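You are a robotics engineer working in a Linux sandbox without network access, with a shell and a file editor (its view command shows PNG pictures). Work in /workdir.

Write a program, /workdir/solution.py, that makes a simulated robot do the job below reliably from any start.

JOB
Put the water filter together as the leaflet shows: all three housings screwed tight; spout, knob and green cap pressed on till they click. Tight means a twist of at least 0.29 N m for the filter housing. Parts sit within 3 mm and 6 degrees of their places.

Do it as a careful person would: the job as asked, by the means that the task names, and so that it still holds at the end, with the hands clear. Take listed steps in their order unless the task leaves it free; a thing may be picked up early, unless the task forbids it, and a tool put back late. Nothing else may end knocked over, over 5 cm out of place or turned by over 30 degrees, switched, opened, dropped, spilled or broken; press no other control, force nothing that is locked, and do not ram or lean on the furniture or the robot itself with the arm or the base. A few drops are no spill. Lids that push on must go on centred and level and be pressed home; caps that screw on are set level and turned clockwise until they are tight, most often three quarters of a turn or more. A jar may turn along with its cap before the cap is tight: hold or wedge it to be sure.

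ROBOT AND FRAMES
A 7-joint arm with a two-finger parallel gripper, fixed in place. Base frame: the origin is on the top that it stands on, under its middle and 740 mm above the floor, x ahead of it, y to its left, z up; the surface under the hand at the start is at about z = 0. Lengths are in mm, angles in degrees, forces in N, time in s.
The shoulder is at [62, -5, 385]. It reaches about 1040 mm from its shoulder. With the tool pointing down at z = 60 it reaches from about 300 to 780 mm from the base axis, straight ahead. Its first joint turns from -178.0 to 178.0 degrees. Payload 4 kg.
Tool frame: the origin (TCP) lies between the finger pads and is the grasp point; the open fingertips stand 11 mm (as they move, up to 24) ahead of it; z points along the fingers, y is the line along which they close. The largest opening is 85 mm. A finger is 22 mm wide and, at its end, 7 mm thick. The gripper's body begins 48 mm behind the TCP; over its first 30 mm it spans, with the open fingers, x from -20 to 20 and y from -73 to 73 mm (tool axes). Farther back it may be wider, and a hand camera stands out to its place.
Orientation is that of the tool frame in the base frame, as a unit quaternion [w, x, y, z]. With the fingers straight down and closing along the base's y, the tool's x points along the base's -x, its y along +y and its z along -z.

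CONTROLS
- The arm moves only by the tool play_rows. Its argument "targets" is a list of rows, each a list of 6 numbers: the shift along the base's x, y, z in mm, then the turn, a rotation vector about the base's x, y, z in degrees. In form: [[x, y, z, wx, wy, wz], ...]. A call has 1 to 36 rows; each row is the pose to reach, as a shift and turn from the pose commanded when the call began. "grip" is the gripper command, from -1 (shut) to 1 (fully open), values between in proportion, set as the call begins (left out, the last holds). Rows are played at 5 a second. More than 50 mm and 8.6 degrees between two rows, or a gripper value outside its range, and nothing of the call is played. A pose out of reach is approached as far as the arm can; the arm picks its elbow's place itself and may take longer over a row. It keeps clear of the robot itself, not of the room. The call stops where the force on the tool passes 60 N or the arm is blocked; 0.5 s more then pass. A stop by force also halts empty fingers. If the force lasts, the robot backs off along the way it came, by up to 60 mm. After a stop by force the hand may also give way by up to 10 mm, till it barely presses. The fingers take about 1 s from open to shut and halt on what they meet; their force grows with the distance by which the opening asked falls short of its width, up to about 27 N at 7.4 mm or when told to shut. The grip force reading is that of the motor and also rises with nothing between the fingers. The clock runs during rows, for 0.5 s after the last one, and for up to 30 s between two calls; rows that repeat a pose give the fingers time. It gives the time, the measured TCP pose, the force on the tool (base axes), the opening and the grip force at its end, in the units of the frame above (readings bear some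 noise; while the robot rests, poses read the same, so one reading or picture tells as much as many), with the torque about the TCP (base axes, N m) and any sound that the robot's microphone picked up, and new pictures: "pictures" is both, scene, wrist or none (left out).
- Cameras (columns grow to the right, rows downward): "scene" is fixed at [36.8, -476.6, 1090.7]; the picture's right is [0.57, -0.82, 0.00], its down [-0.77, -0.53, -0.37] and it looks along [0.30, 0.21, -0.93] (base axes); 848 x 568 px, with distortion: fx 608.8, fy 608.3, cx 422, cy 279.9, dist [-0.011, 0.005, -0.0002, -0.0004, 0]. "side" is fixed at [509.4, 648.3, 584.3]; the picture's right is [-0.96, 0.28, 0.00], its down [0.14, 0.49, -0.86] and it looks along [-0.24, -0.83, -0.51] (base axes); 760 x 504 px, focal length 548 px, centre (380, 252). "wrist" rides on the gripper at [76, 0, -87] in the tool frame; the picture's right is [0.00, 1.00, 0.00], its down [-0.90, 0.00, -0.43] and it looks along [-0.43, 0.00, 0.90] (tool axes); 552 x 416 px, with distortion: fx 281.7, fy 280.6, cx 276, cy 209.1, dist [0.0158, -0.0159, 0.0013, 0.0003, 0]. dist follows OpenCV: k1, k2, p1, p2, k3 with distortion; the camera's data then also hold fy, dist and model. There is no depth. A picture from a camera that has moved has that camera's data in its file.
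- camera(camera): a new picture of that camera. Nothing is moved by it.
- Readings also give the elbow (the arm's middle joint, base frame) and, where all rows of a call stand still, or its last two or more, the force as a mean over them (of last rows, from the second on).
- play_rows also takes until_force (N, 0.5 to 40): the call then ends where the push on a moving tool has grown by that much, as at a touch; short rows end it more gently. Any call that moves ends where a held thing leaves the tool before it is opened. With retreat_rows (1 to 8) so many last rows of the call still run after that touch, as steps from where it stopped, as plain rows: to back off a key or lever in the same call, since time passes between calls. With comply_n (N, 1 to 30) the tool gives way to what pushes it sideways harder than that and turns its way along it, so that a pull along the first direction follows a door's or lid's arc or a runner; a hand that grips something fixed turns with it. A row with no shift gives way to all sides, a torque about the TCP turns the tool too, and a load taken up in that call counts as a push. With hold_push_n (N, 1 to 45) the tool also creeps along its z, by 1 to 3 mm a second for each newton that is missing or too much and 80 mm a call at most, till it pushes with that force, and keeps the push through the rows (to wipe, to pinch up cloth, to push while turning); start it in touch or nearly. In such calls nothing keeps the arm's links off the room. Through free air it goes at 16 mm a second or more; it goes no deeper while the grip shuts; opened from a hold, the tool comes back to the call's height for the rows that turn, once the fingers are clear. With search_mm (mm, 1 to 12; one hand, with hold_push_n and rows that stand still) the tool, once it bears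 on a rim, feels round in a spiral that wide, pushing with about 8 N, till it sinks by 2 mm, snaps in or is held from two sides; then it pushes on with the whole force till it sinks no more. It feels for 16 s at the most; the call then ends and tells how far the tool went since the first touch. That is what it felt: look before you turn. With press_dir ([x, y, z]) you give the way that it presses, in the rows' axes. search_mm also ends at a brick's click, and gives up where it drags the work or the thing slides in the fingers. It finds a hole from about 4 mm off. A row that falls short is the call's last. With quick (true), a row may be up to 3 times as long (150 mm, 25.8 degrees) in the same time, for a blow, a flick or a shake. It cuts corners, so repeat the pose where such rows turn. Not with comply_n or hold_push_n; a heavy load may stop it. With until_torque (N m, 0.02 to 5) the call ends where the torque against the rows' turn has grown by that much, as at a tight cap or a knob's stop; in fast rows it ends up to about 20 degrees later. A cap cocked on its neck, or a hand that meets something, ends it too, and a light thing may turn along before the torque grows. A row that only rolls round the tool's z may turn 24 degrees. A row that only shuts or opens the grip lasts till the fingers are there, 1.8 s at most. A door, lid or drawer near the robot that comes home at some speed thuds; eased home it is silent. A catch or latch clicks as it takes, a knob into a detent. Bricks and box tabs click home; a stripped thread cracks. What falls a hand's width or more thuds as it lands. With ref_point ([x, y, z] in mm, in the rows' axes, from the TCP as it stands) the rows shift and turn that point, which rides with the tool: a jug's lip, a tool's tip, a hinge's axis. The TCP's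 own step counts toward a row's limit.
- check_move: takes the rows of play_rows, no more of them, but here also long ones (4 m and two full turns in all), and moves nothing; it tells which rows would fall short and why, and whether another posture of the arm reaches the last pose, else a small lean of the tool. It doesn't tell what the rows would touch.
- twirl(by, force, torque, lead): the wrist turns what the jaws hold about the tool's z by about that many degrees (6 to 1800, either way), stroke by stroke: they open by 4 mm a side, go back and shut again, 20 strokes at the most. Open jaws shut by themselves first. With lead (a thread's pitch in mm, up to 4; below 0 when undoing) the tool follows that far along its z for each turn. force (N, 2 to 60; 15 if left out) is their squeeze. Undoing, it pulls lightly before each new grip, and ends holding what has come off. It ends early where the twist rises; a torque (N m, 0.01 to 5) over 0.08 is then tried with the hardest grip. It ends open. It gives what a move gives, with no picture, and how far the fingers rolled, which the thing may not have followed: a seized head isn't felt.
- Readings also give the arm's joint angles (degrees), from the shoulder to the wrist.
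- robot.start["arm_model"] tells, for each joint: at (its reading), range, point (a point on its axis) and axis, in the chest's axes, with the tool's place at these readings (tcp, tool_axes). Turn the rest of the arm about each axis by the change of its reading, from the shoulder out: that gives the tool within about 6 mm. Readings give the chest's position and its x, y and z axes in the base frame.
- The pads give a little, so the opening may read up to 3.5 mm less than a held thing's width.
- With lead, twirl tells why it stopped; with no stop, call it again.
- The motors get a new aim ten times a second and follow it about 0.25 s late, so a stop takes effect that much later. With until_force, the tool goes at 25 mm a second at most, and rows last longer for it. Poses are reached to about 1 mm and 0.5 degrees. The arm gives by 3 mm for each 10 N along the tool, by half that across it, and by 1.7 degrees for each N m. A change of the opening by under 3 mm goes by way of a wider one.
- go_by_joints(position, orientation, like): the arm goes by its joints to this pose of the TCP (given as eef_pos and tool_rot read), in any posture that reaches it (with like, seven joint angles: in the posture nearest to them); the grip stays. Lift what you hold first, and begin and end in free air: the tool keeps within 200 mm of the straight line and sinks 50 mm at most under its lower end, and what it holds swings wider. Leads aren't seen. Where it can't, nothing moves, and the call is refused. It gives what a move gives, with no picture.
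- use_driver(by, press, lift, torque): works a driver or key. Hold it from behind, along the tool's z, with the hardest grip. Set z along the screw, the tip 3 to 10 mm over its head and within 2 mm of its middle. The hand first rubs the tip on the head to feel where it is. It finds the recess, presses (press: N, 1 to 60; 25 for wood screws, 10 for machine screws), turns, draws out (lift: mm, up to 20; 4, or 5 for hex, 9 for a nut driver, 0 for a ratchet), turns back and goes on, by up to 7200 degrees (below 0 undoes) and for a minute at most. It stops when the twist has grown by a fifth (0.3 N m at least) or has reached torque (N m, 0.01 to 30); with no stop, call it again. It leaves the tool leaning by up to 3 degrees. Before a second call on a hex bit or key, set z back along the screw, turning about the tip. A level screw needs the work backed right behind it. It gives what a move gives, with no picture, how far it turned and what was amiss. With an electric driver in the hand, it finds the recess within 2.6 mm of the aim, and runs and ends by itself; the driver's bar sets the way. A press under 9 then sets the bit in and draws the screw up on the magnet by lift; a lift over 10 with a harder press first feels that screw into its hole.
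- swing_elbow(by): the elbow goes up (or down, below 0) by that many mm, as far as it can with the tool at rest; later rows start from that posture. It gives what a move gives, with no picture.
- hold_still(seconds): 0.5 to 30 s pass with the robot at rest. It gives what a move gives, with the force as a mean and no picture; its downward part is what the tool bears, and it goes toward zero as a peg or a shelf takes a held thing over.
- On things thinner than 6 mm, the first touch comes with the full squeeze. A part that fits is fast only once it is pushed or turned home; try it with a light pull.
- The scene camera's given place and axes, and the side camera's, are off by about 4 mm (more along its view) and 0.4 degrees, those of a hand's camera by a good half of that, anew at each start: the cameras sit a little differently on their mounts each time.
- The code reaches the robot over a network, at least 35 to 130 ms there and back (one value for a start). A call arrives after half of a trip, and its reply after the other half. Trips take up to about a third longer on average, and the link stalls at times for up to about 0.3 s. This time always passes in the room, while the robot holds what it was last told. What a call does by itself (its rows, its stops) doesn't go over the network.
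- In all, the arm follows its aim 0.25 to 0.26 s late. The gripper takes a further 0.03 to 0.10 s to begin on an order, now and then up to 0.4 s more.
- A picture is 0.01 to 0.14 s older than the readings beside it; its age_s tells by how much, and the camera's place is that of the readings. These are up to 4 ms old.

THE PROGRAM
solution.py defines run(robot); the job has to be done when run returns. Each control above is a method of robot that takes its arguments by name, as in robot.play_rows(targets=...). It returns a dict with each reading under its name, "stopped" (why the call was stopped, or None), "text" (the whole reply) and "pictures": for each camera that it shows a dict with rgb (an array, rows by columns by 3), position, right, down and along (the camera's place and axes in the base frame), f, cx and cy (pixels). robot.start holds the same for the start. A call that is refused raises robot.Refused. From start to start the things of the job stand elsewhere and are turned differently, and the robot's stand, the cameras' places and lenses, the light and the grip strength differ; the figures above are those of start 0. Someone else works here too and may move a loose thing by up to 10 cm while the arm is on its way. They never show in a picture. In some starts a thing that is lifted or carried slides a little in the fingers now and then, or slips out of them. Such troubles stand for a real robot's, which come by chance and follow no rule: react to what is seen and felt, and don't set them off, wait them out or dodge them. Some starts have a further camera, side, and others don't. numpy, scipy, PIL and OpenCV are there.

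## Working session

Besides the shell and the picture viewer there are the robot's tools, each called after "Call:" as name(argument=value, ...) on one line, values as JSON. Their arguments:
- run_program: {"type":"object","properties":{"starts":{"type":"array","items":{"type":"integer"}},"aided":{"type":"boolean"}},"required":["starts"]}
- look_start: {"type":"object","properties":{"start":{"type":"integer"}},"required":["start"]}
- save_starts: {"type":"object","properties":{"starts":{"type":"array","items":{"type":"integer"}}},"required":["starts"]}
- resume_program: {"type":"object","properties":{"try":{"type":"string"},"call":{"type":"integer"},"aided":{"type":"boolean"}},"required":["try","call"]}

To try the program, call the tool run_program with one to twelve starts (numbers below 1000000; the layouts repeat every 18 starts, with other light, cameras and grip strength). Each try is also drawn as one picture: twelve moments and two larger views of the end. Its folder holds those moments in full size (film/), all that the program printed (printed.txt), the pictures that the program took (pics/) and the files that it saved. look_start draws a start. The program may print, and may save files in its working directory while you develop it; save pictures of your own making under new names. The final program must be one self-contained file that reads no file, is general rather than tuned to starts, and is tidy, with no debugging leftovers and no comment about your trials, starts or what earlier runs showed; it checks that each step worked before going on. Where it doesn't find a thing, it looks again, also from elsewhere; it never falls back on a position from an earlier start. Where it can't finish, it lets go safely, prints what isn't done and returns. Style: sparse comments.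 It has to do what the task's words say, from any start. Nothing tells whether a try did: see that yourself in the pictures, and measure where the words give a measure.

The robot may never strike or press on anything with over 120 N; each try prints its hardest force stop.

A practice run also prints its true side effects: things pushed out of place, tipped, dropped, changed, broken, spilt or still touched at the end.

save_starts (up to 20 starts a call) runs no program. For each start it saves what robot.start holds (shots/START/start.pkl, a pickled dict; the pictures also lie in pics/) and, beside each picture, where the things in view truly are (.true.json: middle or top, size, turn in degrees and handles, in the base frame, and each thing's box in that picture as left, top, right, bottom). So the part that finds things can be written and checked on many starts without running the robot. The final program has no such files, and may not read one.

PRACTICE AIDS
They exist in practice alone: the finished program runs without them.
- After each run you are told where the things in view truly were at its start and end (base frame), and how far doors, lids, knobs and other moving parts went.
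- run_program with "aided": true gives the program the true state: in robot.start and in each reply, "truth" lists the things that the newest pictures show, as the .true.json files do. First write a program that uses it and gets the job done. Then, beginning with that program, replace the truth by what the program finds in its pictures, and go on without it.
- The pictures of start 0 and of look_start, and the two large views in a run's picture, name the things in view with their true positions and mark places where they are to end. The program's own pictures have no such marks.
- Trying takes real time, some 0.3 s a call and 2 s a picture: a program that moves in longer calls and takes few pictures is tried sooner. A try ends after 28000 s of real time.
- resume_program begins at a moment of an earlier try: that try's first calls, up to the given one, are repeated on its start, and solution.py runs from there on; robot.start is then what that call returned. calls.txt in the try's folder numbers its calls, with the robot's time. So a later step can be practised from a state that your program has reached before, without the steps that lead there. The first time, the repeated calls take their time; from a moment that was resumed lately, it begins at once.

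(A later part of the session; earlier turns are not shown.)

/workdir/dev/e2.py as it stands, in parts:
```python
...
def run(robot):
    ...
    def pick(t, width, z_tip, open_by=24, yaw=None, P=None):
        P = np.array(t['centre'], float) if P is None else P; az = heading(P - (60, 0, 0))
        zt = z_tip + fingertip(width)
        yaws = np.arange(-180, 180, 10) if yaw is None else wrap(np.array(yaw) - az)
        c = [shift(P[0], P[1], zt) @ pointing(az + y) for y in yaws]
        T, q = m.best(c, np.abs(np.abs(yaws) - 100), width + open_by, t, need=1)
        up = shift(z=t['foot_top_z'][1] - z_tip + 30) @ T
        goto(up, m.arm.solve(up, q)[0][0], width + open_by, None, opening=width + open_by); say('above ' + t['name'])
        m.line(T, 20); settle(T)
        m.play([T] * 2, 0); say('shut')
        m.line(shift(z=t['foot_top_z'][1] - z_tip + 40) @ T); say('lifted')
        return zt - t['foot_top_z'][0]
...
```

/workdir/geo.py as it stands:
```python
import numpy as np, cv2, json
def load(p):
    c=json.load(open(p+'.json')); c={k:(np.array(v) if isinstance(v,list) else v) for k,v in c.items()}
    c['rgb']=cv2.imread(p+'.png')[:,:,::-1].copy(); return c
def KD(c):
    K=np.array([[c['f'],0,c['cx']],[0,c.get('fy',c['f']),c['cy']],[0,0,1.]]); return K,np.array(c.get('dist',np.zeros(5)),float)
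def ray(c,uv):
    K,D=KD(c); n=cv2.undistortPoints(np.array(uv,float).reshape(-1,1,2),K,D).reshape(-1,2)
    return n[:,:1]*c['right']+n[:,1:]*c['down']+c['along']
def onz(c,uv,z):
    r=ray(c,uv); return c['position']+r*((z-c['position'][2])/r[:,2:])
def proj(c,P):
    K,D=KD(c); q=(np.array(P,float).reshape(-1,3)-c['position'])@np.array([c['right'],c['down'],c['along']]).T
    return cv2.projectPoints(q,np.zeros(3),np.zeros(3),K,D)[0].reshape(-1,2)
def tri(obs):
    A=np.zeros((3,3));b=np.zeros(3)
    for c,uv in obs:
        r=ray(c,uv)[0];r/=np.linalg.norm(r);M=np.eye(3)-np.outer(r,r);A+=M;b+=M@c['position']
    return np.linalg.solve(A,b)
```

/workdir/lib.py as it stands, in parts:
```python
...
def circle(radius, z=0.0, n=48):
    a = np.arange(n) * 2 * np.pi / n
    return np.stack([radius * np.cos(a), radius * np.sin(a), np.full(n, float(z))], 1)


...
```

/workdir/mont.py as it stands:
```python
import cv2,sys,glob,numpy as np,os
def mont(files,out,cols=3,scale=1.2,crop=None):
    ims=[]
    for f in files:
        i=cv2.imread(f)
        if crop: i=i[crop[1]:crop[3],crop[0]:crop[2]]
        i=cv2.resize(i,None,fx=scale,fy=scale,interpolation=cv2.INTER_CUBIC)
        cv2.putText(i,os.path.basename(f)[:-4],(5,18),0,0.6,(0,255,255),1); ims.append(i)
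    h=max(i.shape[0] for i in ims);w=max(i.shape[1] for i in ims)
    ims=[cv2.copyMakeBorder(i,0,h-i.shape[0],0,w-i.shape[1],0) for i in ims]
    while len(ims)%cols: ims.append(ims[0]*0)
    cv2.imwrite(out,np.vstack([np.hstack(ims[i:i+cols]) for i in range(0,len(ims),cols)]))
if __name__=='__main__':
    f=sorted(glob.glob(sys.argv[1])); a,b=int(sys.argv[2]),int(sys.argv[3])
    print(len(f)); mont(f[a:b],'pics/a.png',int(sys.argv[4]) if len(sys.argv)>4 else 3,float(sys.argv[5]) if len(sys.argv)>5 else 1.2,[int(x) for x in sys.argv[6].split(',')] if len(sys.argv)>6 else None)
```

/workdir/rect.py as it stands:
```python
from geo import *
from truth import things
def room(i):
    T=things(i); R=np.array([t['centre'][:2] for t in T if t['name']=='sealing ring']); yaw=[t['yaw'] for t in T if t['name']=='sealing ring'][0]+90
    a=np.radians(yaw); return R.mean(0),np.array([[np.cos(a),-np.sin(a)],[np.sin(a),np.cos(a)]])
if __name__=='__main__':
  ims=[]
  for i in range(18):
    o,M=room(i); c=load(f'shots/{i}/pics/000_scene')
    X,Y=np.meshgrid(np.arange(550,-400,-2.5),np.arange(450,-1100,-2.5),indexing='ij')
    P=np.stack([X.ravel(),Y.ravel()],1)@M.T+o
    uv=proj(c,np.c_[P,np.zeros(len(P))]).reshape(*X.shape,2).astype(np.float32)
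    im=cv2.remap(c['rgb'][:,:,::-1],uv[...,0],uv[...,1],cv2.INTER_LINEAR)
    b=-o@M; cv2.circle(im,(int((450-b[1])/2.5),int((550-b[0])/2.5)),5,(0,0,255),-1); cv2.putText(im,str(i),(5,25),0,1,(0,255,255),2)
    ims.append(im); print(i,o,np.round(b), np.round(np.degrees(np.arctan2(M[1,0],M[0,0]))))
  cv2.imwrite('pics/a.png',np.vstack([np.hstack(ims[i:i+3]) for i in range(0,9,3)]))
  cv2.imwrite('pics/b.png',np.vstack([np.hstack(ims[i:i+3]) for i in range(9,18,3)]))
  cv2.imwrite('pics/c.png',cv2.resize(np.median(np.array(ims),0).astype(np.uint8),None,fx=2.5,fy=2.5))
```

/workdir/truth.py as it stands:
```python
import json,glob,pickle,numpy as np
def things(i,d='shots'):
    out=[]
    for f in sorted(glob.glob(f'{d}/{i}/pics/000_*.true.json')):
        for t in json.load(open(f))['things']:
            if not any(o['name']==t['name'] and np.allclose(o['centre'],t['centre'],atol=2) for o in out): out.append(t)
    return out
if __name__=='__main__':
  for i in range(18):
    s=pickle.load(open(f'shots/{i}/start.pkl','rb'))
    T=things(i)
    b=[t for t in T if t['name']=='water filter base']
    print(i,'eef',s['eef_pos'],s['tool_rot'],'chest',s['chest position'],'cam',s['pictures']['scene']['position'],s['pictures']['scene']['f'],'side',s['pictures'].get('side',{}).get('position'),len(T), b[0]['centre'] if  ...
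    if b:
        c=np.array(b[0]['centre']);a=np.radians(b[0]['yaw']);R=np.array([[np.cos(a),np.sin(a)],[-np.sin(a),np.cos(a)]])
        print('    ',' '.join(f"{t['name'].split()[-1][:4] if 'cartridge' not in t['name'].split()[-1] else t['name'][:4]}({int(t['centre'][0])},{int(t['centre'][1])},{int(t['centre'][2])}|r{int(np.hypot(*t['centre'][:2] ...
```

```bash
cd /workdir; cat > dev/log.sh <<'E'
cut -c1-420 $1/printed.txt | grep -v -E '^(down|lifted|above|over place|left)' | sed -E 's/aim \[[^]]*\] //; s/stopped in row ([0-9]+): the force on the tool chang[a-z ]*/row\1/; s/, .stopped in row [0-9]+.: .*//; s/\{.stopped in row [0-9]+.: .*//; s/err \[0. 0. 0.\] \[0. 0. 0.\]//; s/ +/ /g'
E
bash dev/log.sh runs/009_start5 | sed -E '/^(settled|shut|open)/ s/F \[.*gap/gap/' | cut -c1-230
```

```text
settled 11.3 err [ 0.5 -0.1 -0.4] [ 0.1 -0. -0.2] gap 41.5 0.0 [-83. 51. 0. 132. 5. -3. 75.] 
settled 13.9 err [ 0.4 -0.3 0.4] [ 0.1 -0.1 -0.2] gap 41.5 0.0 [-83. 50. 0. 132. 5. -2. 75.] 
settled 16.4 err [-0.3 -0.4 -0.2] [ 0.1 -0.1 -0.2] gap 41.5 0.1 [-83. 51. 0. 132. 6. -3. 75.] 
shut 18.0 err [0.4 0.5 0.1] [ 0.1 -0.1 -0.2] gap 17.7 35.2 [-83. 51. 0. 132. 6. -3. 74.] {'mean force': [-0.21, -0.1, 0.1]}
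settled 27.1 err [0.2 0.1 0.2] [ 0. -0.3 -0.2] gap 17.7 36.0 [ 23. 40. 2. 141. 41. -2. 39.] 
lowered 3 30.9 err [-0.5 -0. 0. ] [-0.1 -0.2 -0.2] F [-0.5, 0.4, -0.2] T [-0.01, 0.0, -0.01] gap 17.7 36.4 [ 25. 43. 5. 141. 40. -6. 40.] row16
 height over seat [-0.5 -0. 1.4]
lowered 17 34.1 err [-0.5 -0.4 0. ] [-0.1 -0.2 -0.2] F [0.3, 0.1, 0.3] T [-0.01, 0.02, 0.03] gap 17.7 35.9 [ 26. 43. 6. 141. 40. -6. 40.] row13{'heard': 'snap'
 height over seat [-0.5 -0.4 0.2]
open 35.2 err [ 0.6 0.3 -0.1] [-0.1 -0.2 -0.2] gap 30.5 0.2 [ 25. 43. 6. 141. 40. -6. 40.] {'mean force': [-0.09, -0.05, 0.24]}
 TRUTH [('vent cap', [307.0, 97.0, 47.0], 0, -51.0, [40.0, 55.0])]
settled 45.3 err [-0.2 -0.3 -0.4] [ 0.1 0.1 -0.2] gap 50.6 0.0 [-64. 58. 5. 92. -9. 30. 87.] 
shut 46.9 err [-0.2 -0.4 -0.3] [ 0.1 0.1 -0.1] gap 25.5 35.4 [-64. 58. 5. 92. -9. 30. 87.] {'mean force': [-0.2, 0.03, 0.24]}
settled 55.2 err [-0.1 -0.4 -0. ] [ 0. 0.2 -0.1] gap 25.5 35.8 [-20. 40. 0. 140. 8. -0. 72.] 
lowered 3 58.9 err [-0.1 -0. 0. ] [ 0.1 0.3 -0.1] F [0.2, -0.1, -2.6] T [0.0, 0.06, -0.01] gap 25.5 36.0 [-19. 43. 1. 140. 8. -3. 72.] row16{'heard': 'snap'
 height over seat [-0.1 -0. 0.4]
lowered 17 62.1 err [-0.1 -0. 0. ] [ 0. 0.2 -0.1] F [-0.1, 0.4, 1.0] T [0.02, -0.04, -0.04] gap 25.5 36.3 [-19. 43. 1. 140. 8. -3. 72.] row13
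 height over seat [-0.1 -0. 0.3]
open 63.5 err [-0.1 0.1 0. ] [ 0. 0.2 -0.1] gap 38.4 0.1 [-19. 43. 1. 140. 8. -3. 72.] {'mean force': [-0.3, 0.12, 0.17]}
 TRUTH [('flow knob', [312.0, -90.0, 51.0], 0, 167.0, [41.0, 61.0])]
settled 73.1 err [ 0.2 -0.4 0.7] [-0.2 0.2 -0.3] gap 70.2 0.0 [71. 57. -1. 94. 2. 29. 17.] 
shut 74.5 err [ 0.2 -0.4 0.8] [-0.2 0.1 -0.3] gap 58.0 34.4 [71. 57. -1. 94. 2. 29. 17.] {'mean force': [0.36, 0.02, -0.2]}
settled 82.4 err [ 0. -0.3 0.3] [-0.1 0.1 -0.3] gap 58.0 35.0 [ 21. 42. -4. 128. 16. 11. 64.] 
lowered 3 85.5 err [ 0. -0. 0.5] [-0.1 0.1 -0.3] F [0.0, 0.0, 0.2] T [0.02, -0.06, 0.01] gap 58.0 35.0 [ 22. 45. -3. 128. 16. 8. 64.] 
 height over seat [ 0. -0. 0.5]
open 86.7 err [-0.1 -0.1 0.4] [-0.1 0.1 -0.3] gap 70.8 0.1 [ 22. 45. -3. 128. 16. 8. 64.] {'mean force': [-0.03, -0.04, 0.01]}
 TRUTH [('sealing ring', [366.0, 139.0, 42.0], 0, -75.0, [40.0, 44.0])]
settled 94.6 err [ 0.3 -0.1 0.7] [-0.2 0.1 -0.1] gap 70.8 0.1 [ 67. 53. -1. 110. 2. 17. 21.] 
shut 96.5 err [ 0.4 -0.1 0.7] [-0.2 0.1 -0.1] gap 58.0 35.6 [ 67. 53. -1. 110. 2. 17. 21.] {'mean force': [0.01, -0.19, 0.13]}
settled 104.4 err [-0.1 -0.3 0.1] [ 0.2 -0. 0.1] gap 58.0 35.0 [ 8. 41. -2. 133. 13. 6. 68.] 
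lowered 3 107.6 err [-0.1 -0.4 -0.4] [0. 0.2 0.1] F [0.4, -0.7, 1.0] T [-0.01, -0.02, 0.0] gap 58.0 35.6 [ 9. 45. -1. 133. 13. 2. 67.] 
 height over seat [-0.1 -0.4 -0.4]
open 108.9 err [-0.2 -0.4 -0.4] [0.1 0.1 0.1] gap 70.7 0.0 [ 9. 45. -1. 133. 13. 2. 67.] {'mean force': [0.07, -0.05, -0.08]}
 TRUTH [('water filter base', [360.0, 31.0, 29.0], 0, -91.0, [0.0, 58.0]), ('sealing ring', [365.0, 52.0, 42.0], 0, -90.0, [40.0, 44.0])]
settled 117.0 err [ 0.2 -0.7 -0.1] [ 0.1 0.1 -0.1] gap 70.7 0.1 [ 62. 51. -0. 125. 2. 5. 26.] 
settled 119.6 err [0.6 0. 0.5] [ 0.1 0.1 -0.1] gap 70.7 0.0 [ 62. 50. -0. 124. 2. 5. 25.] 
settled 122.1 err [ 0.1 0.9 -0.1] [ 0.2 0.1 -0.1] gap 70.7 0.1 [ 63. 51. -0. 124. 2. 5. 25.] 
shut 123.5 err [ 0.1 0.9 -0.2] [ 0.1 0.1 -0.1] gap 58.1 35.2 [ 63. 51. -0. 124. 2. 5. 25.] {'mean force': [-0.19, -0.04, 0.04]}
settled 131.3 err [-0.2 0.1 0.6] [ 0.1 0.1 -0. ] gap 58.1 34.8 [ -8. 41. -2. 134. 16. 6. 65.] 
lowered 3 134.5 err [0. 0.2 0.3] [ 0.1 0.1 -0. ] F [0.0, 0.4, -0.7] T [-0.01, -0.03, 0.01] gap 58.1 35.3 [ -7. 45. -1. 134. 16. 2. 64.] 
 height over seat [0. 0.2 0.3]
open 135.7 err [0. 0.2 0.2] [ 0.1 0.1 -0. ] gap 70.5 0.0 [ -7. 45. -1. 134. 16. 2. 64.] {'mean force': [-0.07, -0.04, 0.23]}
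 TRUTH [('sealing ring', [363.0, -34.0, 42.0], 0, -106.0, [40.0, 44.0])]
settled 143.3 err [ 0. -0.4 0.1] [-0.1 -0.2 -0.3] gap 59.6 0.0 [ 51. 40. -1. 138. 24. 2. 56.] 
shut 144.9 err [ 0. -0.4 0.1] [-0.1 -0.2 -0.3] gap 35.2 35.8 [ 51. 40. -1. 138. 24. 2. 56.] {'mean force': [0.01, -0.13, 0.14]}
settled 151.4 err [-1. -0.1 0.3] [-0.1 -0.2 -0.2] gap 35.2 36.0 [ 18. 31. -8. 127. 11. 23. 68.] 
settled 154.0 err [0.6 0.2 0.3] [-0.1 -0.2 -0.2] gap 35.2 35.4 [ 18. 32. -8. 126. 11. 23. 69.] 
settled 156.6 err [-0.6 -0.3 -0.5] [-0.1 -0.2 -0.2] gap 35.2 35.3 [ 18. 32. -8. 127. 12. 22. 68.] 
lowered 3 160.6 err [-0.2 -0.4 0. ] [-0.1 -0.2 -0.1] F [0.1, -1.3, 0.1] T [0.0, -0.01, -0.04] gap 35.2 36.0 [ 19. 35. -7. 127. 13. 18. 68.] row17
 height over seat [-0.2 -0.4 0.1]
lowered 10 162.8 err [0. 0.5 0. ] [-0.1 -0.2 -0.1] F [-0.7, 0.3, 0.5] T [0.03, 0.02, -0.03] gap 35.2 36.0 [ 19. 35. -7. 127. 13. 18. 67.] row8
 height over seat [0. 0.5 0. ]
open 163.9 err [0. 0.3 0. ] [-0.1 -0.2 -0.2] gap 47.2 0.2 [ 19. 35. -7. 127. 13. 18. 67.] {'mean force': [-0.08, 0.14, 0.02]}
 TRUTH [('sealing ring', [366.0, 139.0, 42.0], 0, -75.0, [40.0, 44.0]), ('sediment cartridge', [367.0, 139.0, 86.0], 0, 133.0, [40.0, 132.0])]
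settled 171.2 err [ 0. -0.4 0.4] [ 0.1 -0.2 0.1] gap 59.1 0.1 [ 44. 45. -12. 112. 20. 25. 61.] 
shut 172.8 err [ 0.1 -0.4 0.4] [ 0.1 -0.2 0.1] gap 34.4 35.6 [ 44. 45. -12. 112. 20. 25. 61.] {'mean force': [-0.18, -0.28, 0.23]}
settled 180.5 err [ 0.7 -0.7 0.6] [-0. -0.2 0.1] gap 34.4 36.1 [ 7. 29. -4. 132. 6. 19. 74.] 
settled 183.0 err [ 0.5 0.1 -0.2] [-0.1 -0.2 0.1] gap 34.4 35.9 [ 7. 30. -4. 131. 6. 19. 74.] 
settled 185.6 err [ 0.2 -0.3 0.3] [-0. -0.2 0.1] gap 34.4 35.8 [ 7. 29. -4. 132. 6. 19. 74.] 
lowered 3 189.6 err [ 0.8 -0.2 0. ] [-0.1 -0.2 0.1] F [-0.5, -0.3, -0.1] T [-0.02, 0.05, 0.01] gap 34.4 35.6 [ 8. 33. -3. 132. 7. 14. 73.] row17
 height over seat [ 0.8 -0.2 0.6]
lowered 10 191.9 err [ 0.6 -0.1 0. ] [-0.1 -0.2 0.1] F [-0.7, -1.0, -0.3] T [-0.04, 0.03, -0.01] gap 34.4 35.7 [ 7. 33. -3. 132. 7. 14. 73.] row8
 height over seat [ 0.6 -0.1 0.6]
open 193.2 err [ 0.6 -0.1 -0.1] [-0.1 -0.2 0.1] gap 47.5 0.0 [ 7. 33. -3. 132. 7. 14. 73.] {'mean force': [-0.16, 0.01, 0.1]}
 TRUTH [('water filter base', [360.0, 31.0, 29.0], 0, -91.0, [0.0, 58.0]), ('sealing ring', [365.0, 52.0, 42.0], 0, -90.0, [40.0, 44.0]), ('carbon cartridge', [365.0, 53.0, 86.0], 0, 161.0, [40.0, 132.0])]
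settled 200.9 err [-0.4 -0.6 -0.3] [-0.2 -0. -0.3] gap 59.7 0.1 [ 26. 47. -8. 107. 13. 27. 68.] 
settled 203.5 err [-0.5 -0.2 -0.5] [-0.2 -0. -0.3] gap 59.7 0.2 [ 26. 47. -8. 107. 13. 27. 68.] 
settled 206.0 err [-0.5 -0.8 -0.5] [-0.3 0. -0.3] gap 59.7 0.1 [ 25. 47. -8. 107. 13. 27. 68.] 
shut 207.6 err [-0.4 -0.7 -0.6] [-0.3 0. -0.1] gap 34.9 35.4 [ 25. 47. -8. 107. 13. 27. 68.] {'mean force': [-0.14, 0.07, 0.44]}
settled 215.3 err [ 0.3 -1.1 0.4] [ 0.1 -0.1 -0. ] gap 34.9 36.3 [ -7. 29. -1. 132. 1. 19. 79.] 
settled 217.9 err [-0.1 0.1 -0.1] [ 0.1 -0.1 -0. ] gap 34.9 35.8 [ -7. 29. -1. 132. 1. 19. 79.] 
lowered 3 221.9 err [0.5 0.1 0. ] [ 0. -0. -0.] F [0.2, 0.3, -0.3] T [0.04, 0.06, -0.02] gap 34.9 36.7 [ -7. 33. -1. 133. 1. 14. 79.] row17
 height over seat [ 0.5 0.1 -0.6]
lowered 10 224.6 err [0.3 0.3 0. ] [ 0. 0.2 -0. ] F [0.1, -0.3, -0.9] T [0.0, 0.0, 0.0] gap 34.9 35.9 [ -7. 33. -1. 133. 2. 14. 79.] row10
 height over seat [ 0.3 0.3 -0.7]
open 225.9 err [0.3 0.3 0. ] [ 0. 0.2 -0. ] gap 47.3 0.1 [ -7. 33. -1. 133. 2. 14. 79.] {'mean force': [0.0, 0.23, -0.07]}
 TRUTH [('sealing ring', [363.0, -34.0, 42.0], 0, -106.0, [40.0, 44.0]), ('mineral cartridge', [364.0, -32.0, 86.0], 0, 105.0, [40.0, 132.0])]
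settled 234.8 err [ 0.2 0. -0.7] [ 0.1 -0. -0.3] gap 50.4 0.1 [ 47. 57. -10. 95. 17. 30. 66.] 
shut 236.3 err [ 0.1 0.1 -0.8] [0. 0. 0.1] gap 25.5 35.8 [ 47. 57. -10. 95. 17. 30. 66.] {'mean force': [0.11, -0.05, 0.0]}
settled 243.6 err [-0.4 -0.5 -0.8] [ 0. 0. -0.] gap 25.5 36.0 [ 18. 28. -8. 125. 8. 27. 72.] 
settled 246.2 err [ 0.1 -0.1 -0.9] [ 0. 0. -0.] gap 25.5 35.7 [ 18. 28. -8. 125. 8. 27. 72.] 
lowered 3 249.0 err [-0.1 -0.2 0. ] [ 0. 0. -0.] F [0.3, -0.4, 0.0] T [0.02, 0.02, 0.0] gap 25.5 36.2 [ 18. 30. -8. 126. 9. 25. 71.] row11
 height over seat [-0.1 -0.2 -1.2]
lowered 8 250.7 err [ 0. -0.2 0. ] [ 0. 0. -0.] F [-0.4, -0.6, 1.0] T [0.0, -0.01, -0.03] gap 25.5 35.5 [ 18. 30. -8. 126. 9. 25. 71.] row5
 height over seat [ 0. -0.2 -1.2]
lowered 14 253.7 err [ 0.2 -0.1 0. ] [ 0. 0. -0.] F [0.9, -1.0, 0.5] T [0.02, 0.0, 0.01] gap 25.5 36.1 [ 18. 30. -8. 126. 9. 25. 71.] row12
 height over seat [ 0.2 -0.1 -1.4]
open 254.8 err [ 0.2 -0.1 -0.1] [ 0. 0. -0.] gap 38.4 0.1 [ 18. 30. -8. 126. 9. 25. 71.] {'mean force': [0.18, 0.08, 0.49]}
 TRUTH [('sealing ring', [366.0, 139.0, 42.0], 0, -75.0, [40.0, 44.0]), ('sediment cartridge', [367.0, 139.0, 86.0], 0, 133.0, [40.0, 132.0]), ('cartridge stopper', [366.0, 139.0, 133.0], 0, -18.0, [125.0, 142.0])]
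settled 262.1 err [-0.3 -0.7 -0.1] [ 0. -0.2 0. ] gap 50.4 0.1 [34. 64. -9. 74. 13. 43. 71.] 
settled 264.7 err [ 0.1 -0.3 0.7] [ 0. -0.2 0. ] gap 50.4 0.1 [ 34. 64. -10. 74. 13. 43. 71.] 
shut 266.4 err [ 0.1 -0.3 0.8] [ 0. -0.2 0. ] gap 25.7 36.2 [ 34. 64. -10. 74. 13. 43. 71.] {'mean force': [-0.18, 0.08, 0.03]}
settled 273.9 err [ 0. -0. 0.3] [-0.1 0.2 -0.2] gap 25.7 35.9 [ 5. 26. -6. 130. 7. 25. 73.] 
lowered 3 276.6 err [-0.4 0.1 0. ] [-0.1 0.2 -0.2] F [0.0, 0.9, 0.9] T [0.01, -0.01, 0.02] gap 25.7 35.6 [ 5. 28. -6. 131. 7. 22. 73.] row11
 height over seat [-0.4 0.1 0.2]
lowered 8 278.7 err [-0.2 0.2 0. ] [-0.1 0.2 -0.2] F [-0.5, -0.2, 1.0] T [-0.02, 0.03, -0.03] gap 25.7 36.0 [ 5. 28. -6. 131. 7. 22. 72.] row7
 height over seat [-0.2 0.2 0.2]
lowered 14 281.2 err [ 0.4 -0.3 0. ] [-0.1 0.2 -0.2] F [-0.2, 0.4, 0.5] T [0.04, -0.02, 0.0] gap 25.7 36.0 [ 5. 28. -6. 130. 7. 22. 73.] row10
 height over seat [ 0.4 -0.3 0.3]
open 282.4 err [-0.4 -0.9 0. ] [-0.1 0.2 -0.2] gap 38.5 0.1 [ 5. 28. -6. 131. 7. 22. 73.] {'mean force': [0.28, -0.17, 0.1]}
 TRUTH [('water filter base', [360.0, 31.0, 29.0], 0, -91.0, [0.0, 58.0]), ('sealing ring', [365.0, 52.0, 42.0], 0, -90.0, [40.0, 44.0]), ('carbon cartridge', [365.0, 53.0, 86.0], 0, 161.0, [40.0, 132.0]), ('cartridge stopper', [3
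settled 290.8 err [-0.7 -0.1 0.5] [ 0.2 -0. -0.2] gap 51.0 1.4 [ 70. 55. -14. 103. 28. 25. 56.] 
settled 293.4 err [-0.5 0.4 0.7] [ 0.1 -0.1 -0.2] gap 50.6 0.7 [ 70. 55. -14. 103. 28. 25. 55.] 
settled 295.9 err [0.2 0.5 0.4] [ 0.2 -0.2 -0.2] gap 50.6 0.8 [ 70. 55. -14. 103. 28. 25. 55.] 
shut 297.5 err [1.3 3. 3.7] [ 0.5 -0.2 -0.1] gap 25.5 35.8 [ 69. 55. -14. 103. 28. 25. 56.] {'mean force': [1.07, 2.79, 5.7]}
settled 306.2 err [ 0.3 0.5 -0.4] [-0.2 0. -0. ] gap 25.5 35.8 [ -8. 25. -2. 131. 2. 24. 78.] 
settled 308.8 err [-0.1 -0.5 -0.4] [-0.2 0. -0. ] gap 25.5 36.1 [ -8. 25. -2. 131. 3. 24. 78.] 
settled 311.4 err [-0.5 -0.5 -0.3] [-0.2 0. -0. ] gap 25.5 35.6 [ -8. 25. -2. 131. 3. 24. 78.] 
lowered 3 313.5 err [-0.3 -0.1 0. ] [-0.2 0. -0. ] F [0.1, 0.2, 0.3] T [-0.01, 0.03, 0.02] gap 25.5 36.0 [ -8. 26. -2. 132. 3. 22. 77.] row8
 height over seat [-0.3 -0.1 3.5]
lowered 8 315.4 err [ 0.2 -0.1 0. ] [-0.2 -0.3 0.1] F [-1.1, -0.7, 1.0] T [0.0, -0.04, -0.01] gap 25.5 35.8 [ -8. 26. -2. 132. 3. 22. 77.] row6
 height over seat [ 0.2 -0.1 3.5]
lowered 14 318.1 err [0.3 0.1 0. ] [-0.2 -0.3 0.1] F [-0.5, 0.2, 0.1] T [0.01, 0.03, -0.02] gap 25.5 35.6 [ -8. 26. -2. 132. 3. 22. 77.] row11
 height over seat [0.3 0.1 3.5]
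open 319.2 err [ 0.1 1. -0.2] [ 0.3 -0. 0.1] gap 38.4 0.0 [ -9. 26. -3. 132. 3. 22. 78.] {'mean force': [0.26, 0.04, -0.03]}
 TRUTH [('sealing ring', [363.0, -34.0, 42.0], 0, -106.0, [40.0, 44.0]), ('mineral cartridge', [364.0, -32.0, 86.0], 0, 105.0, [40.0, 132.0]), ('cartridge stopper', [364.0, -33.0, 133.0], 0, -137.0, [125.0, 142.0])]
settled 326.1 err [ 0.1 -0.1 0.2] [ 0.2 0.2 -0.1] gap 78.5 0.1 [-30. 39. 3. 114. -4. 28. 84.] 
shut 327.5 err [0.1 0. 0.3] [ 0.2 0.2 -0.1] gap 57.5 35.5 [-30. 39. 3. 114. -4. 28. 84.] {'mean force': [-0.04, 0.12, 0.27]}
settled 335.0 err [0.9 0.7 0.1] [-0.1 -0.1 -0.1] gap 57.5 35.6 [ 10. 16. -18. 118. 7. 47. 73.] 
settled 337.6 err [ 0.1 -0.1 1.1] [-0.1 -0.1 -0.1] gap 57.5 34.9 [ 10. 16. -18. 118. 7. 47. 73.] 
settled 342.3 err [ 0.5 -0.2 -0.2] [-0.1 -0.1 -0.1] gap 57.5 34.7 [ 14. 27. -14. 125. 13. 29. 67.] 
settled 344.9 err [-0.9 -0.2 -0.1] [-0.1 -0.1 -0.1] gap 57.5 35.2 [ 14. 27. -14. 125. 13. 29. 67.] 
settled 347.5 err [0.6 0.3 0. ] [-0.1 -0.1 -0.1] gap 57.5 35.3 [ 14. 27. -14. 125. 13. 29. 67.] 
lowered 4 349.6 err [-0.1 -0. 0. ] [-0.2 -0. -0.1] F [0.4, 1.3, -1.3] T [-0.03, 0.1, 0.0] gap 57.5 35.2 [ 14. 28. -13. 125. 14. 28. 66.] row8
 height over seat [-0.1 -0. 12. ]
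twirl 399.5 err [-0.1 0.6 -4.3] [ -0.3 0.2 179.3] F [-0.1, -0.6, -0.3] T [-0.03, 0.04, 0.03] gap 71.3 0.1 [ 47. 30. 30. 127. -29. 30. -71.] {'mean force': [-0.05, 0.27, 0.25], 'fingers rolled': 720.0, 'strokes': 5}
clock: 399.5
eef_pos: [366.3, 139.5, 166.0]
tool_rot: [0.0, 0.786, -0.618, 0.002]
ft_force: [-0.1, -0.6, -0.3]
mean force: [-0.05, 0.27, 0.25]
torque: [-0.03, 0.04, 0.03]
finger_gap: 71.3
grasp_force: 0.1
joint angles: [46.7, 29.8, 29.8, 126.7, -29.1, 30.1, -70.8]
elbow: [208.5, 147.3, 748.0]
chest position: [0.1, 0.0, 384.6]
chest axes: [[1.0, 0.0, 0.0], [0.0, 1.0, 0.0], [0.0, 0.0, 1.0]]
fingers rolled: 720.0
strokes: 5
 height over seat [-0.1 0.6 7.7]
twirl 440.7 err [-0.6 -0.2 -2.1] [-0.4 -0.2 50.1] F [0.1, 0.5, 1.0] T [-0.02, 0.04, 0.0] gap 71.3 0.0 [ 35. 28. 14. 127. -14. 26. -37.] the twist at the wrist rose to the torque asked fo {'mean force': [0.1, 0.13, 0.32], 'fingers 
clock: 440.7
eef_pos: [365.7, 139.3, 163.9]
tool_rot: [0.001, 0.974, -0.227, 0.005]
ft_force: [0.1, 0.5, 1.0]
mean force: [0.1, 0.13, 0.32]
torque: [-0.02, 0.04, 0.0]
finger_gap: 71.3
grasp_force: 0.0
joint angles: [35.0, 28.1, 13.6, 126.7, -13.5, 26.1, -37.0]
elbow: [225.9, 109.3, 755.2]
chest position: [0.1, 0.0, 384.6]
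chest axes: [[1.0, 0.0, 0.0], [0.0, 1.0, 0.0], [0.0, 0.0, 1.0]]
fingers rolled: 364.0
strokes: 5
stopped: the twist at the wrist rose to the torque asked for
 height over seat [-0.7 0.4 5.6]
open 441.6 err [ 0. -0.1 -0.1] [ 0. -0. -0.1] gap 74.8 0.1 [ 35. 28. 14. 127. -14. 26. -37.] {'mean force': [0.19, -0.14, -0.13]}
 TRUTH [('sealing ring', [366.0, 139.0, 42.0], 0, -75.0, [40.0, 44.0]), ('sediment cartridge', [366.0, 140.0, 86.0], 0, 133.0, [40.0, 132.0]), ('cartridge stopper', [366.0, 139.0, 133.0], 0, -18.0, [125.0, 142.0]), ('filter housin
settled 450.5 err [-0.6 0.1 0.6] [-0.1 -0.1 -0.1] gap 78.9 0.0 [-45. 45. -2. 98. 2. 37. 78.] 
settled 453.1 err [-0.3 -0.1 -0.2] [-0.1 -0.1 -0.1] gap 78.9 0.1 [-45. 45. -2. 98. 2. 37. 78.] 
shut 454.6 err [0. 0.2 0. ] [ 0.1 -0.2 -0.1] gap 58.0 35.6 [-45. 45. -2. 98. 2. 37. 78.] {'mean force': [0.03, 0.16, 0.49]}
settled 461.9 err [-1.1 0.2 -0.3] [ 0. 0.2 -0.3] gap 58.0 35.4 [-11. 13. -24. 122. 7. 46. 72.] 
settled 464.5 err [ 0.2 -0.1 0.3] [ 0. 0.2 -0.3] gap 58.0 35.3 [-11. 13. -24. 122. 7. 46. 72.] 
settled 469.2 err [0.1 0.2 0.2] [ 0. 0.2 -0.3] gap 58.0 35.5 [ -4. 26. -18. 129. 17. 27. 63.] 
lowered 4 471.5 err [-0.5 0.2 0. ] [ 0. 0.2 -0.3] F [-2.1, 0.2, -1.1] T [-0.03, -0.01, -0.01] gap 58.0 35.2 [ -4. 27. -17. 130. 18. 26. 62.] row9
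 height over seat [-0.5 0.2 11.5]
twirl 521.4 err [-0.8 0.5 -4. ] [ -0.5 -0.5 179.9] F [0.3, -0.1, 0.1] T [0.02, 0.02, 0.01] gap 71.6 0.0 [ 32. 28. 30. 132. -31. 27. -67.] {'mean force': [0.01, -0.12, 0.07], 'fingers rolled': 720.0, 'strokes': 5}
clock: 521.4
eef_pos: [364.1, 53.4, 165.8]
tool_rot: [0.004, -0.706, 0.709, 0.0]
ft_force: [0.3, -0.1, 0.1]
mean force: [0.01, -0.12, 0.07]
torque: [0.02, 0.02, 0.01]
finger_gap: 71.6
grasp_force: 0.0
joint angles: [32.2, 27.5, 29.9, 131.8, -31.1, 27.0, -67.2]
elbow: [229.3, 101.2, 756.8]
chest position: [0.1, 0.0, 384.6]
chest axes: [[1.0, 0.0, 0.0], [0.0, 1.0, 0.0], [0.0, 0.0, 1.0]]
fingers rolled: 720.0
strokes: 5
 height over seat [-0.8 0.5 7.5]
twirl 562.9 err [ 0.1 0. -1.9] [-0.3 -0.1 44.1] F [0.6, 0.3, -0.2] T [-0.01, 0.0, 0.02] gap 71.8 0.1 [ 22. 26. 16. 131. -18. 24. -37.] the twist at the wrist rose to the torque asked fo {'mean force': [0.13, 0.17, 0.18], 'fingers 
clock: 562.9
eef_pos: [364.2, 53.4, 163.9]
tool_rot: [-0.003, 0.92, -0.392, 0.001]
ft_force: [0.6, 0.3, -0.2]
mean force: [0.13, 0.17, 0.18]
torque: [-0.01, 0.0, 0.02]
finger_gap: 71.8
grasp_force: 0.1
joint angles: [22.1, 26.4, 16.4, 131.4, -18.3, 24.0, -36.6]
elbow: [237.7, 64.1, 759.4]
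chest position: [0.1, 0.0, 384.6]
chest axes: [[1.0, 0.0, 0.0], [0.0, 1.0, 0.0], [0.0, 0.0, 1.0]]
fingers rolled: 349.0
strokes: 5
stopped: the twist at the wrist rose to the torque asked for
 height over seat [-0.7 0.5 5.6]
open 564.4 gap 74.2 0.1 [ 22. 26. 16. 131. -18. 24. -37.] {'mean force': [-0.4, 0.13, -0.13]}
 TRUTH [('water filter base', [360.0, 31.0, 29.0], 0, -91.0, [0.0, 58.0]), ('sealing ring', [365.0, 52.0, 42.0], 0, -90.0, [40.0, 44.0]), ('carbon cartridge', [365.0, 53.0, 86.0], 0, 161.0, [40.0, 132.0]), ('cartridge stopper', [3
settled 576.1 err [ 0.1 0.3 -0.1] [-0. 0. 0.] gap 78.3 0.0 [ -9. 55. 29. 81. -31. 52. -58.] 
shut 577.6 err [0.1 0.3 0.1] [-0. 0. 0.] gap 57.8 35.4 [ -9. 55. 29. 81. -31. 52. -58.] {'mean force': [-0.17, 0.0, 0.06]}
settled 588.7 err [-0.9 0.2 -0.8] [-0.2 -0.1 -0. ] gap 57.8 34.6 [-17. 12. -12. 123. 4. 45. 76.] 
settled 591.3 err [-0.4 0.1 -0.6] [-0. -0.2 -0. ] gap 57.8 35.0 [-17. 12. -12. 123. 4. 45. 76.] 
Traceback (most recent call last):
 File "solution.py", line 578, in run
 m.line(shift(z=25) @ T, 15); settle(shift(z=18) @ T)
 ~~~~~~^^^^^^^^^^^^^^^^^^^^^
 File "solution.py", line 267, in line
 self.follow(between(self.aim, T, step), **options)
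 ~~~~~~~~~~~^^^^^^^^^^^^^^^^^^^^^^^^^^^^^^^^^^^^^^^
 File "solution.py", line 264, in follow
 raise Trouble(f"a move ended early: {self.reply['stopped'] or 'out of reach'}")
<run_path>.Trouble: a move ended early: stopped in row 7: the force on the tool passed its limit at 82 N (the readings are from after the stop); the commanded pose is now the measured one
```

```bash
cd /workdir; ls runs/009_start5/pics | grep png | tr '\n' ' '; python3 - <<'E'
from mont import mont
import glob
f=sorted(glob.glob('runs/009_start5/pics/*wrist.png'))
mont([f[i] for i in (1,3,5,11,13,17,21,22,23,24,25,27)],'pics/a.png',3,1.0)
E
```

```text
000_scene.png 000_side.png 000_wrist.png 013_wrist.png 019_wrist.png 029_wrist.png 034_wrist.png 044_wrist.png 048_wrist.png 058_wrist.png 062_wrist.png 074_wrist.png 078_wrist.png 086_wrist.png 094_wrist.png 102_wrist.png 110_wrist.png 120_wrist.png 126_wrist.png 135_wrist.png 142_wrist.png 151_wrist.png 157_wrist.png 167_wrist.png 175_wrist.png 183_wrist.png 196_wrist.png 204_wrist.png 215_wrist.png 224_wrist.png 
```

View /workdir/pics/a.png

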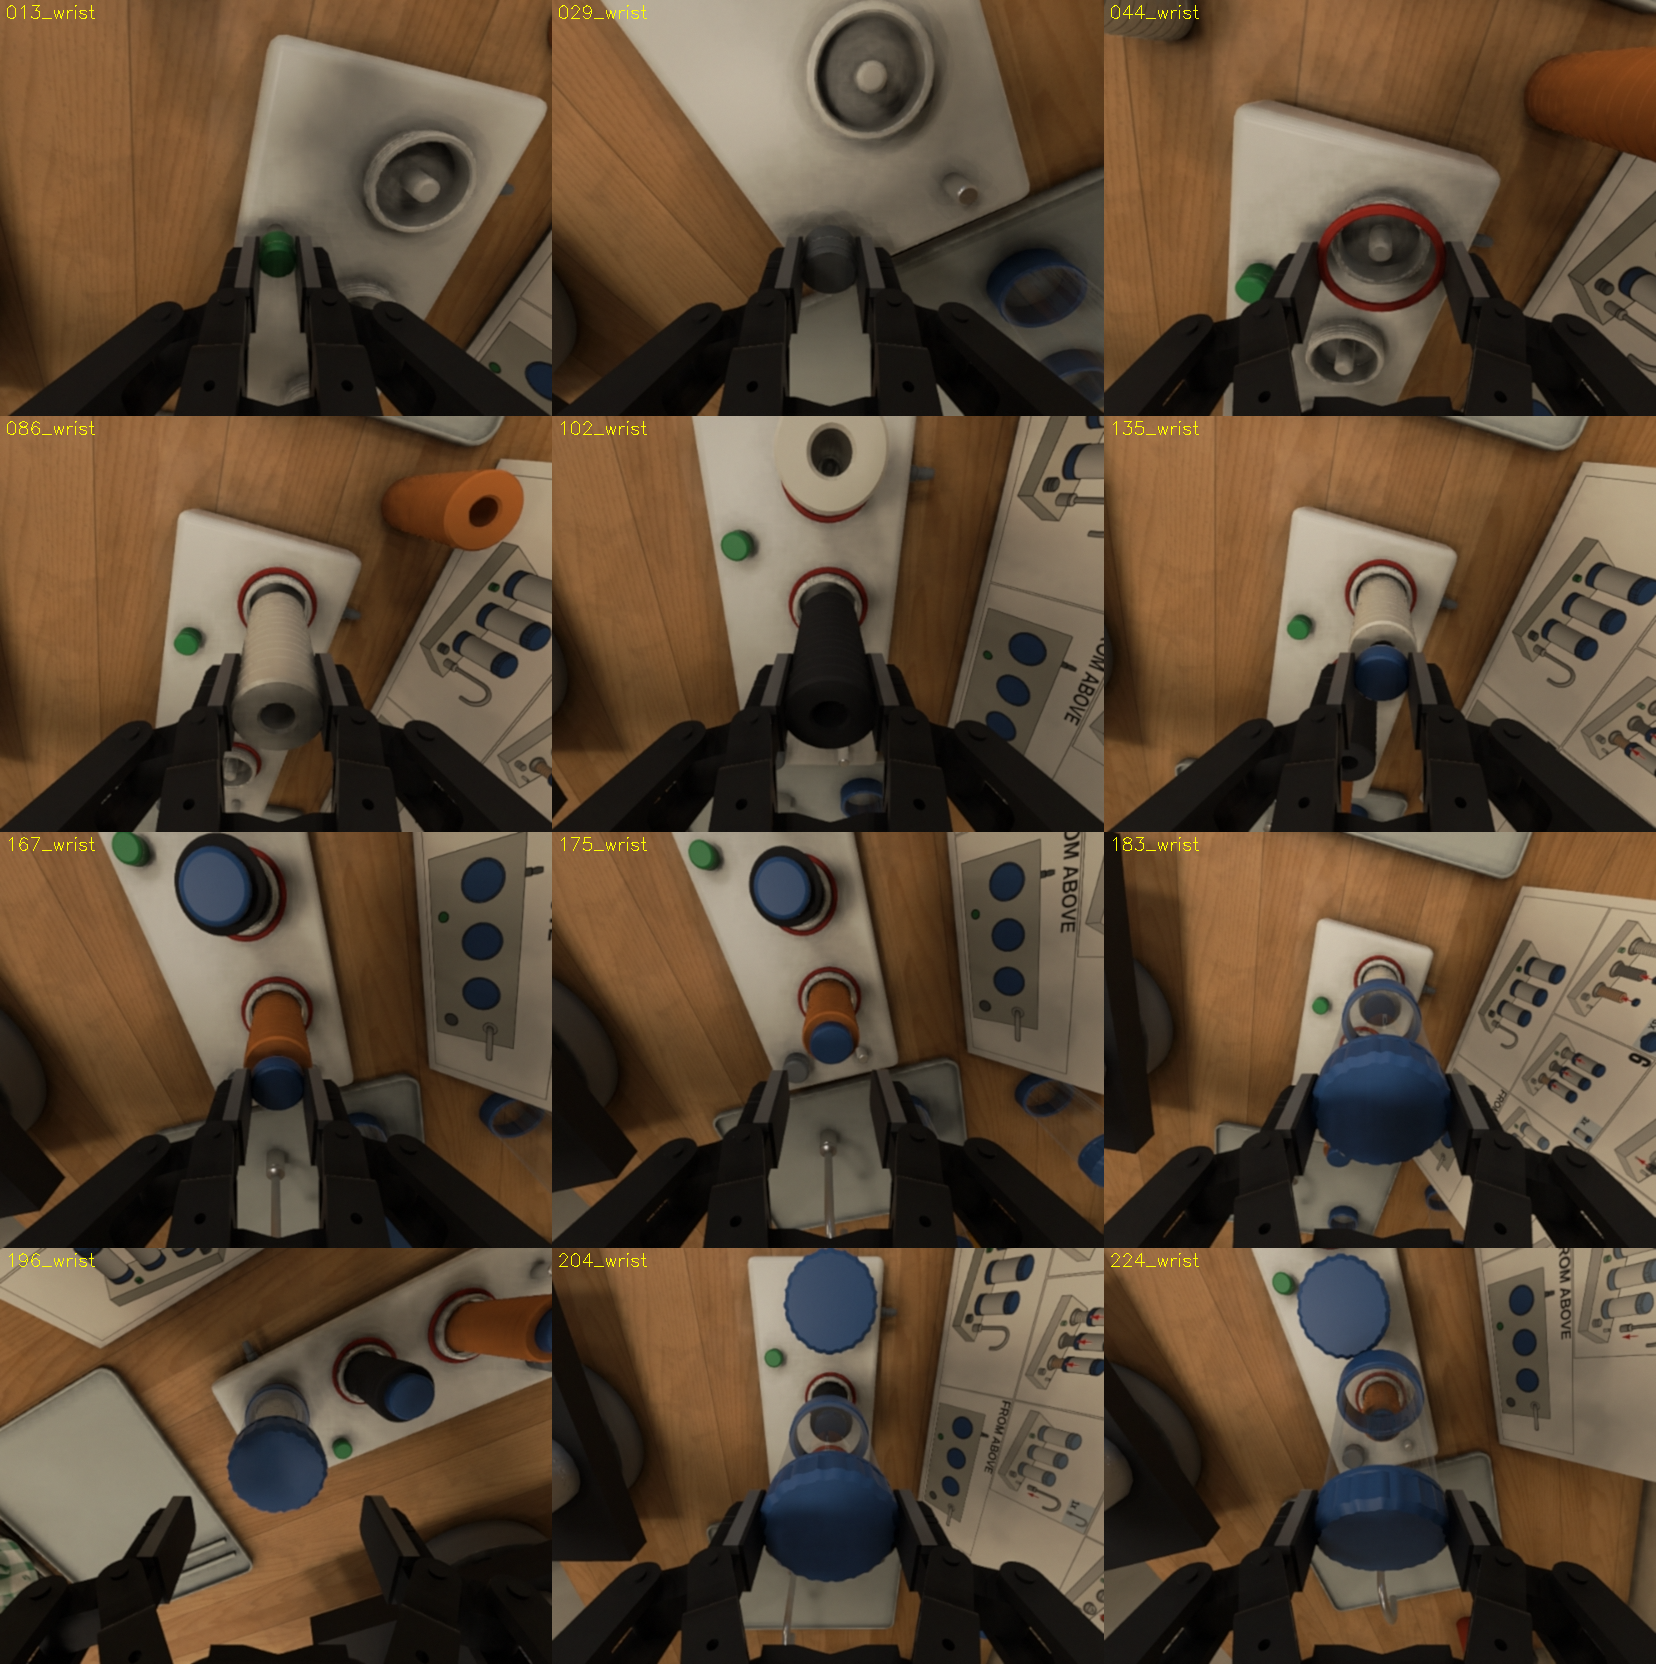

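```bash
cd /workdir; cat > t8.py <<'E'
from rect import *
im=np.full((1000,1700,3),255,np.uint8)
def px(p): return (int((450-p[1])*1.1),int((520-p[0])*1.1))
col={'vent':(0,180,0),'knob':(120,120,120),'stopper':(255,120,0),'sediment':(200,200,0),'carbon':(0,0,0),'mineral':(0,140,255),'housing':(200,0,0),'spout':(200,0,200),'ring':(0,0,255)}
for i in range(18):
    o,M=room(i); T=things(i); th=np.degrees(np.arctan2(M[1,0],M[0,0]))
    b=-o@M; cv2.putText(im,str(i),px(b+[-(i%6)*10,0]),0,.45,(0,0,0),1)
    for t in T:
        p=(np.array(t['centre'][:2])-o)@M
        if 'base' in t['name']:
            a=np.radians(t['yaw']-th);R=np.array([[np.cos(a),-np.sin(a)],[np.sin(a),np.cos(a)]])
            c=np.array([[-155,-74.5],[155,-74.5],[155,55.5],[-155,55.5]])@R.T+p
            cv2.polylines(im,[np.array([px(q) for q in c])],True,(190,190,190),1); print(i,'robot',np.round(b),round(th),'base',np.round(p),round(t['yaw']-th),end=' ')
            continue
        if 'spout' in t['name']: print('spout',np.round(p),round(t['yaw']-th),t['foot_top_z'],end=' ')
        k=[k for k in col if k in t['name']][0]
        cv2.circle(im,px(p),int(t['size'][1]/2*1.1),col[k],-1 if t['tilt']>3 else 1)
        if t['tilt']>3: print('TILT',k,np.round(p),t['tilt'],t['foot_top_z'],t['centre'][2],end=' ')
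    print(len(T))
for a,b in (((-50,-128),(260,125)),((-50,-800),(260,-548)),((273,-548),(415,-116)),((150,-1030),(470,-880))): cv2.rectangle(im,px(a),px(b),(0,100,0),1)
cv2.imwrite('pics/a.png',im)
E
python3 t8.py
```

```text
0 robot [-219. -145.] 0 base [ 108. -364.] -87 TILT stopper [ 242. -139.] 41 [-7.0, 26.0] 9.0 spout [  86. -650.] -90 [2.0, 146.0] 16
1 robot [-219. -195.] 0 base [ 144. -318.] -95 TILT stopper [ 154. -112.] 4 [3.0, 22.0] 13.0 spout [  50. -619.] -90 [2.0, 146.0] 16
2 robot [-219. -495.] 0 base [ 103. -364.] -95 spout [  86. -650.] -90 [2.0, 146.0] 16
3 robot [-219. -495.] -45 base [  75. -353.] -92 spout [  61. -643.] -88 [2.0, 146.0] 16
4 robot [-219. -195.] 0 base [  98. -333.] -86 spout [  64. -639.] -86 [2.0, 146.0] 16
5 robot [-219. -395.] 0 base [ 141. -364.] -91 spout [  86. -650.] -90 [2.0, 146.0] 16
6 robot [-219. -595.] 0 base [  59. -330.] 90 spout [ 102. -674.] -88 [2.0, 146.0] 16
7 robot [-219. -145.] 0 base [ 108. -341.] 97 TILT stopper [ 162. -138.] 41 [-7.0, 26.0] 9.0 spout [  86. -650.] -90 [2.0, 146.0] 16
8 robot [-219. -245.] 0 base [  72. -326.] 96 spout [  75. -655.] -88 [2.0, 146.0] 16
9 robot [-219. -295.] 0 base [  91. -326.] 58 spout [  81. -625.] -90 [2.0, 146.0] 16
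10 robot [-219. -195.] 0 base [ 118. -356.] -101 TILT stopper [ 213. -114.] 5 [3.0, 22.0] 13.0 spout [  86. -650.] -90 [2.0, 146.0] 16
11 robot [-219. -145.] 0 base [ 112. -332.] -90 spout [  86. -650.] -90 [2.0, 146.0] 16
12 robot [-219. -195.] 0 base [ 142. -319.] -92 spout [  86. -650.] -90 [2.0, 146.0] 16
13 robot [-219. -495.] -45 base [  87. -352.] -85 spout [  85. -650.] -90 [2.0, 146.0] 16
14 robot [-219. -695.] 0 base [ 112. -343.] 90 TILT stopper [ 237. -134.] 41 [-7.0, 26.0] 9.0 spout [ 113. -686.] -98 [2.0, 146.0] 16
15 robot [-219. -695.] 0 base [ 106. -311.] -91 TILT stopper [  74. -116.] 5 [3.0, 23.0] 13.0 spout [  86. -650.] -90 [2.0, 146.0] 16
16 robot [-219. -695.] -45 base [ 131. -327.] -97 spout [  85. -650.] -90 [2.0, 146.0] 16
17 robot [-169. -245.] 0 base [ 113. -351.] -79 spout [  86. -650.] -90 [2.0, 146.0] 16
```

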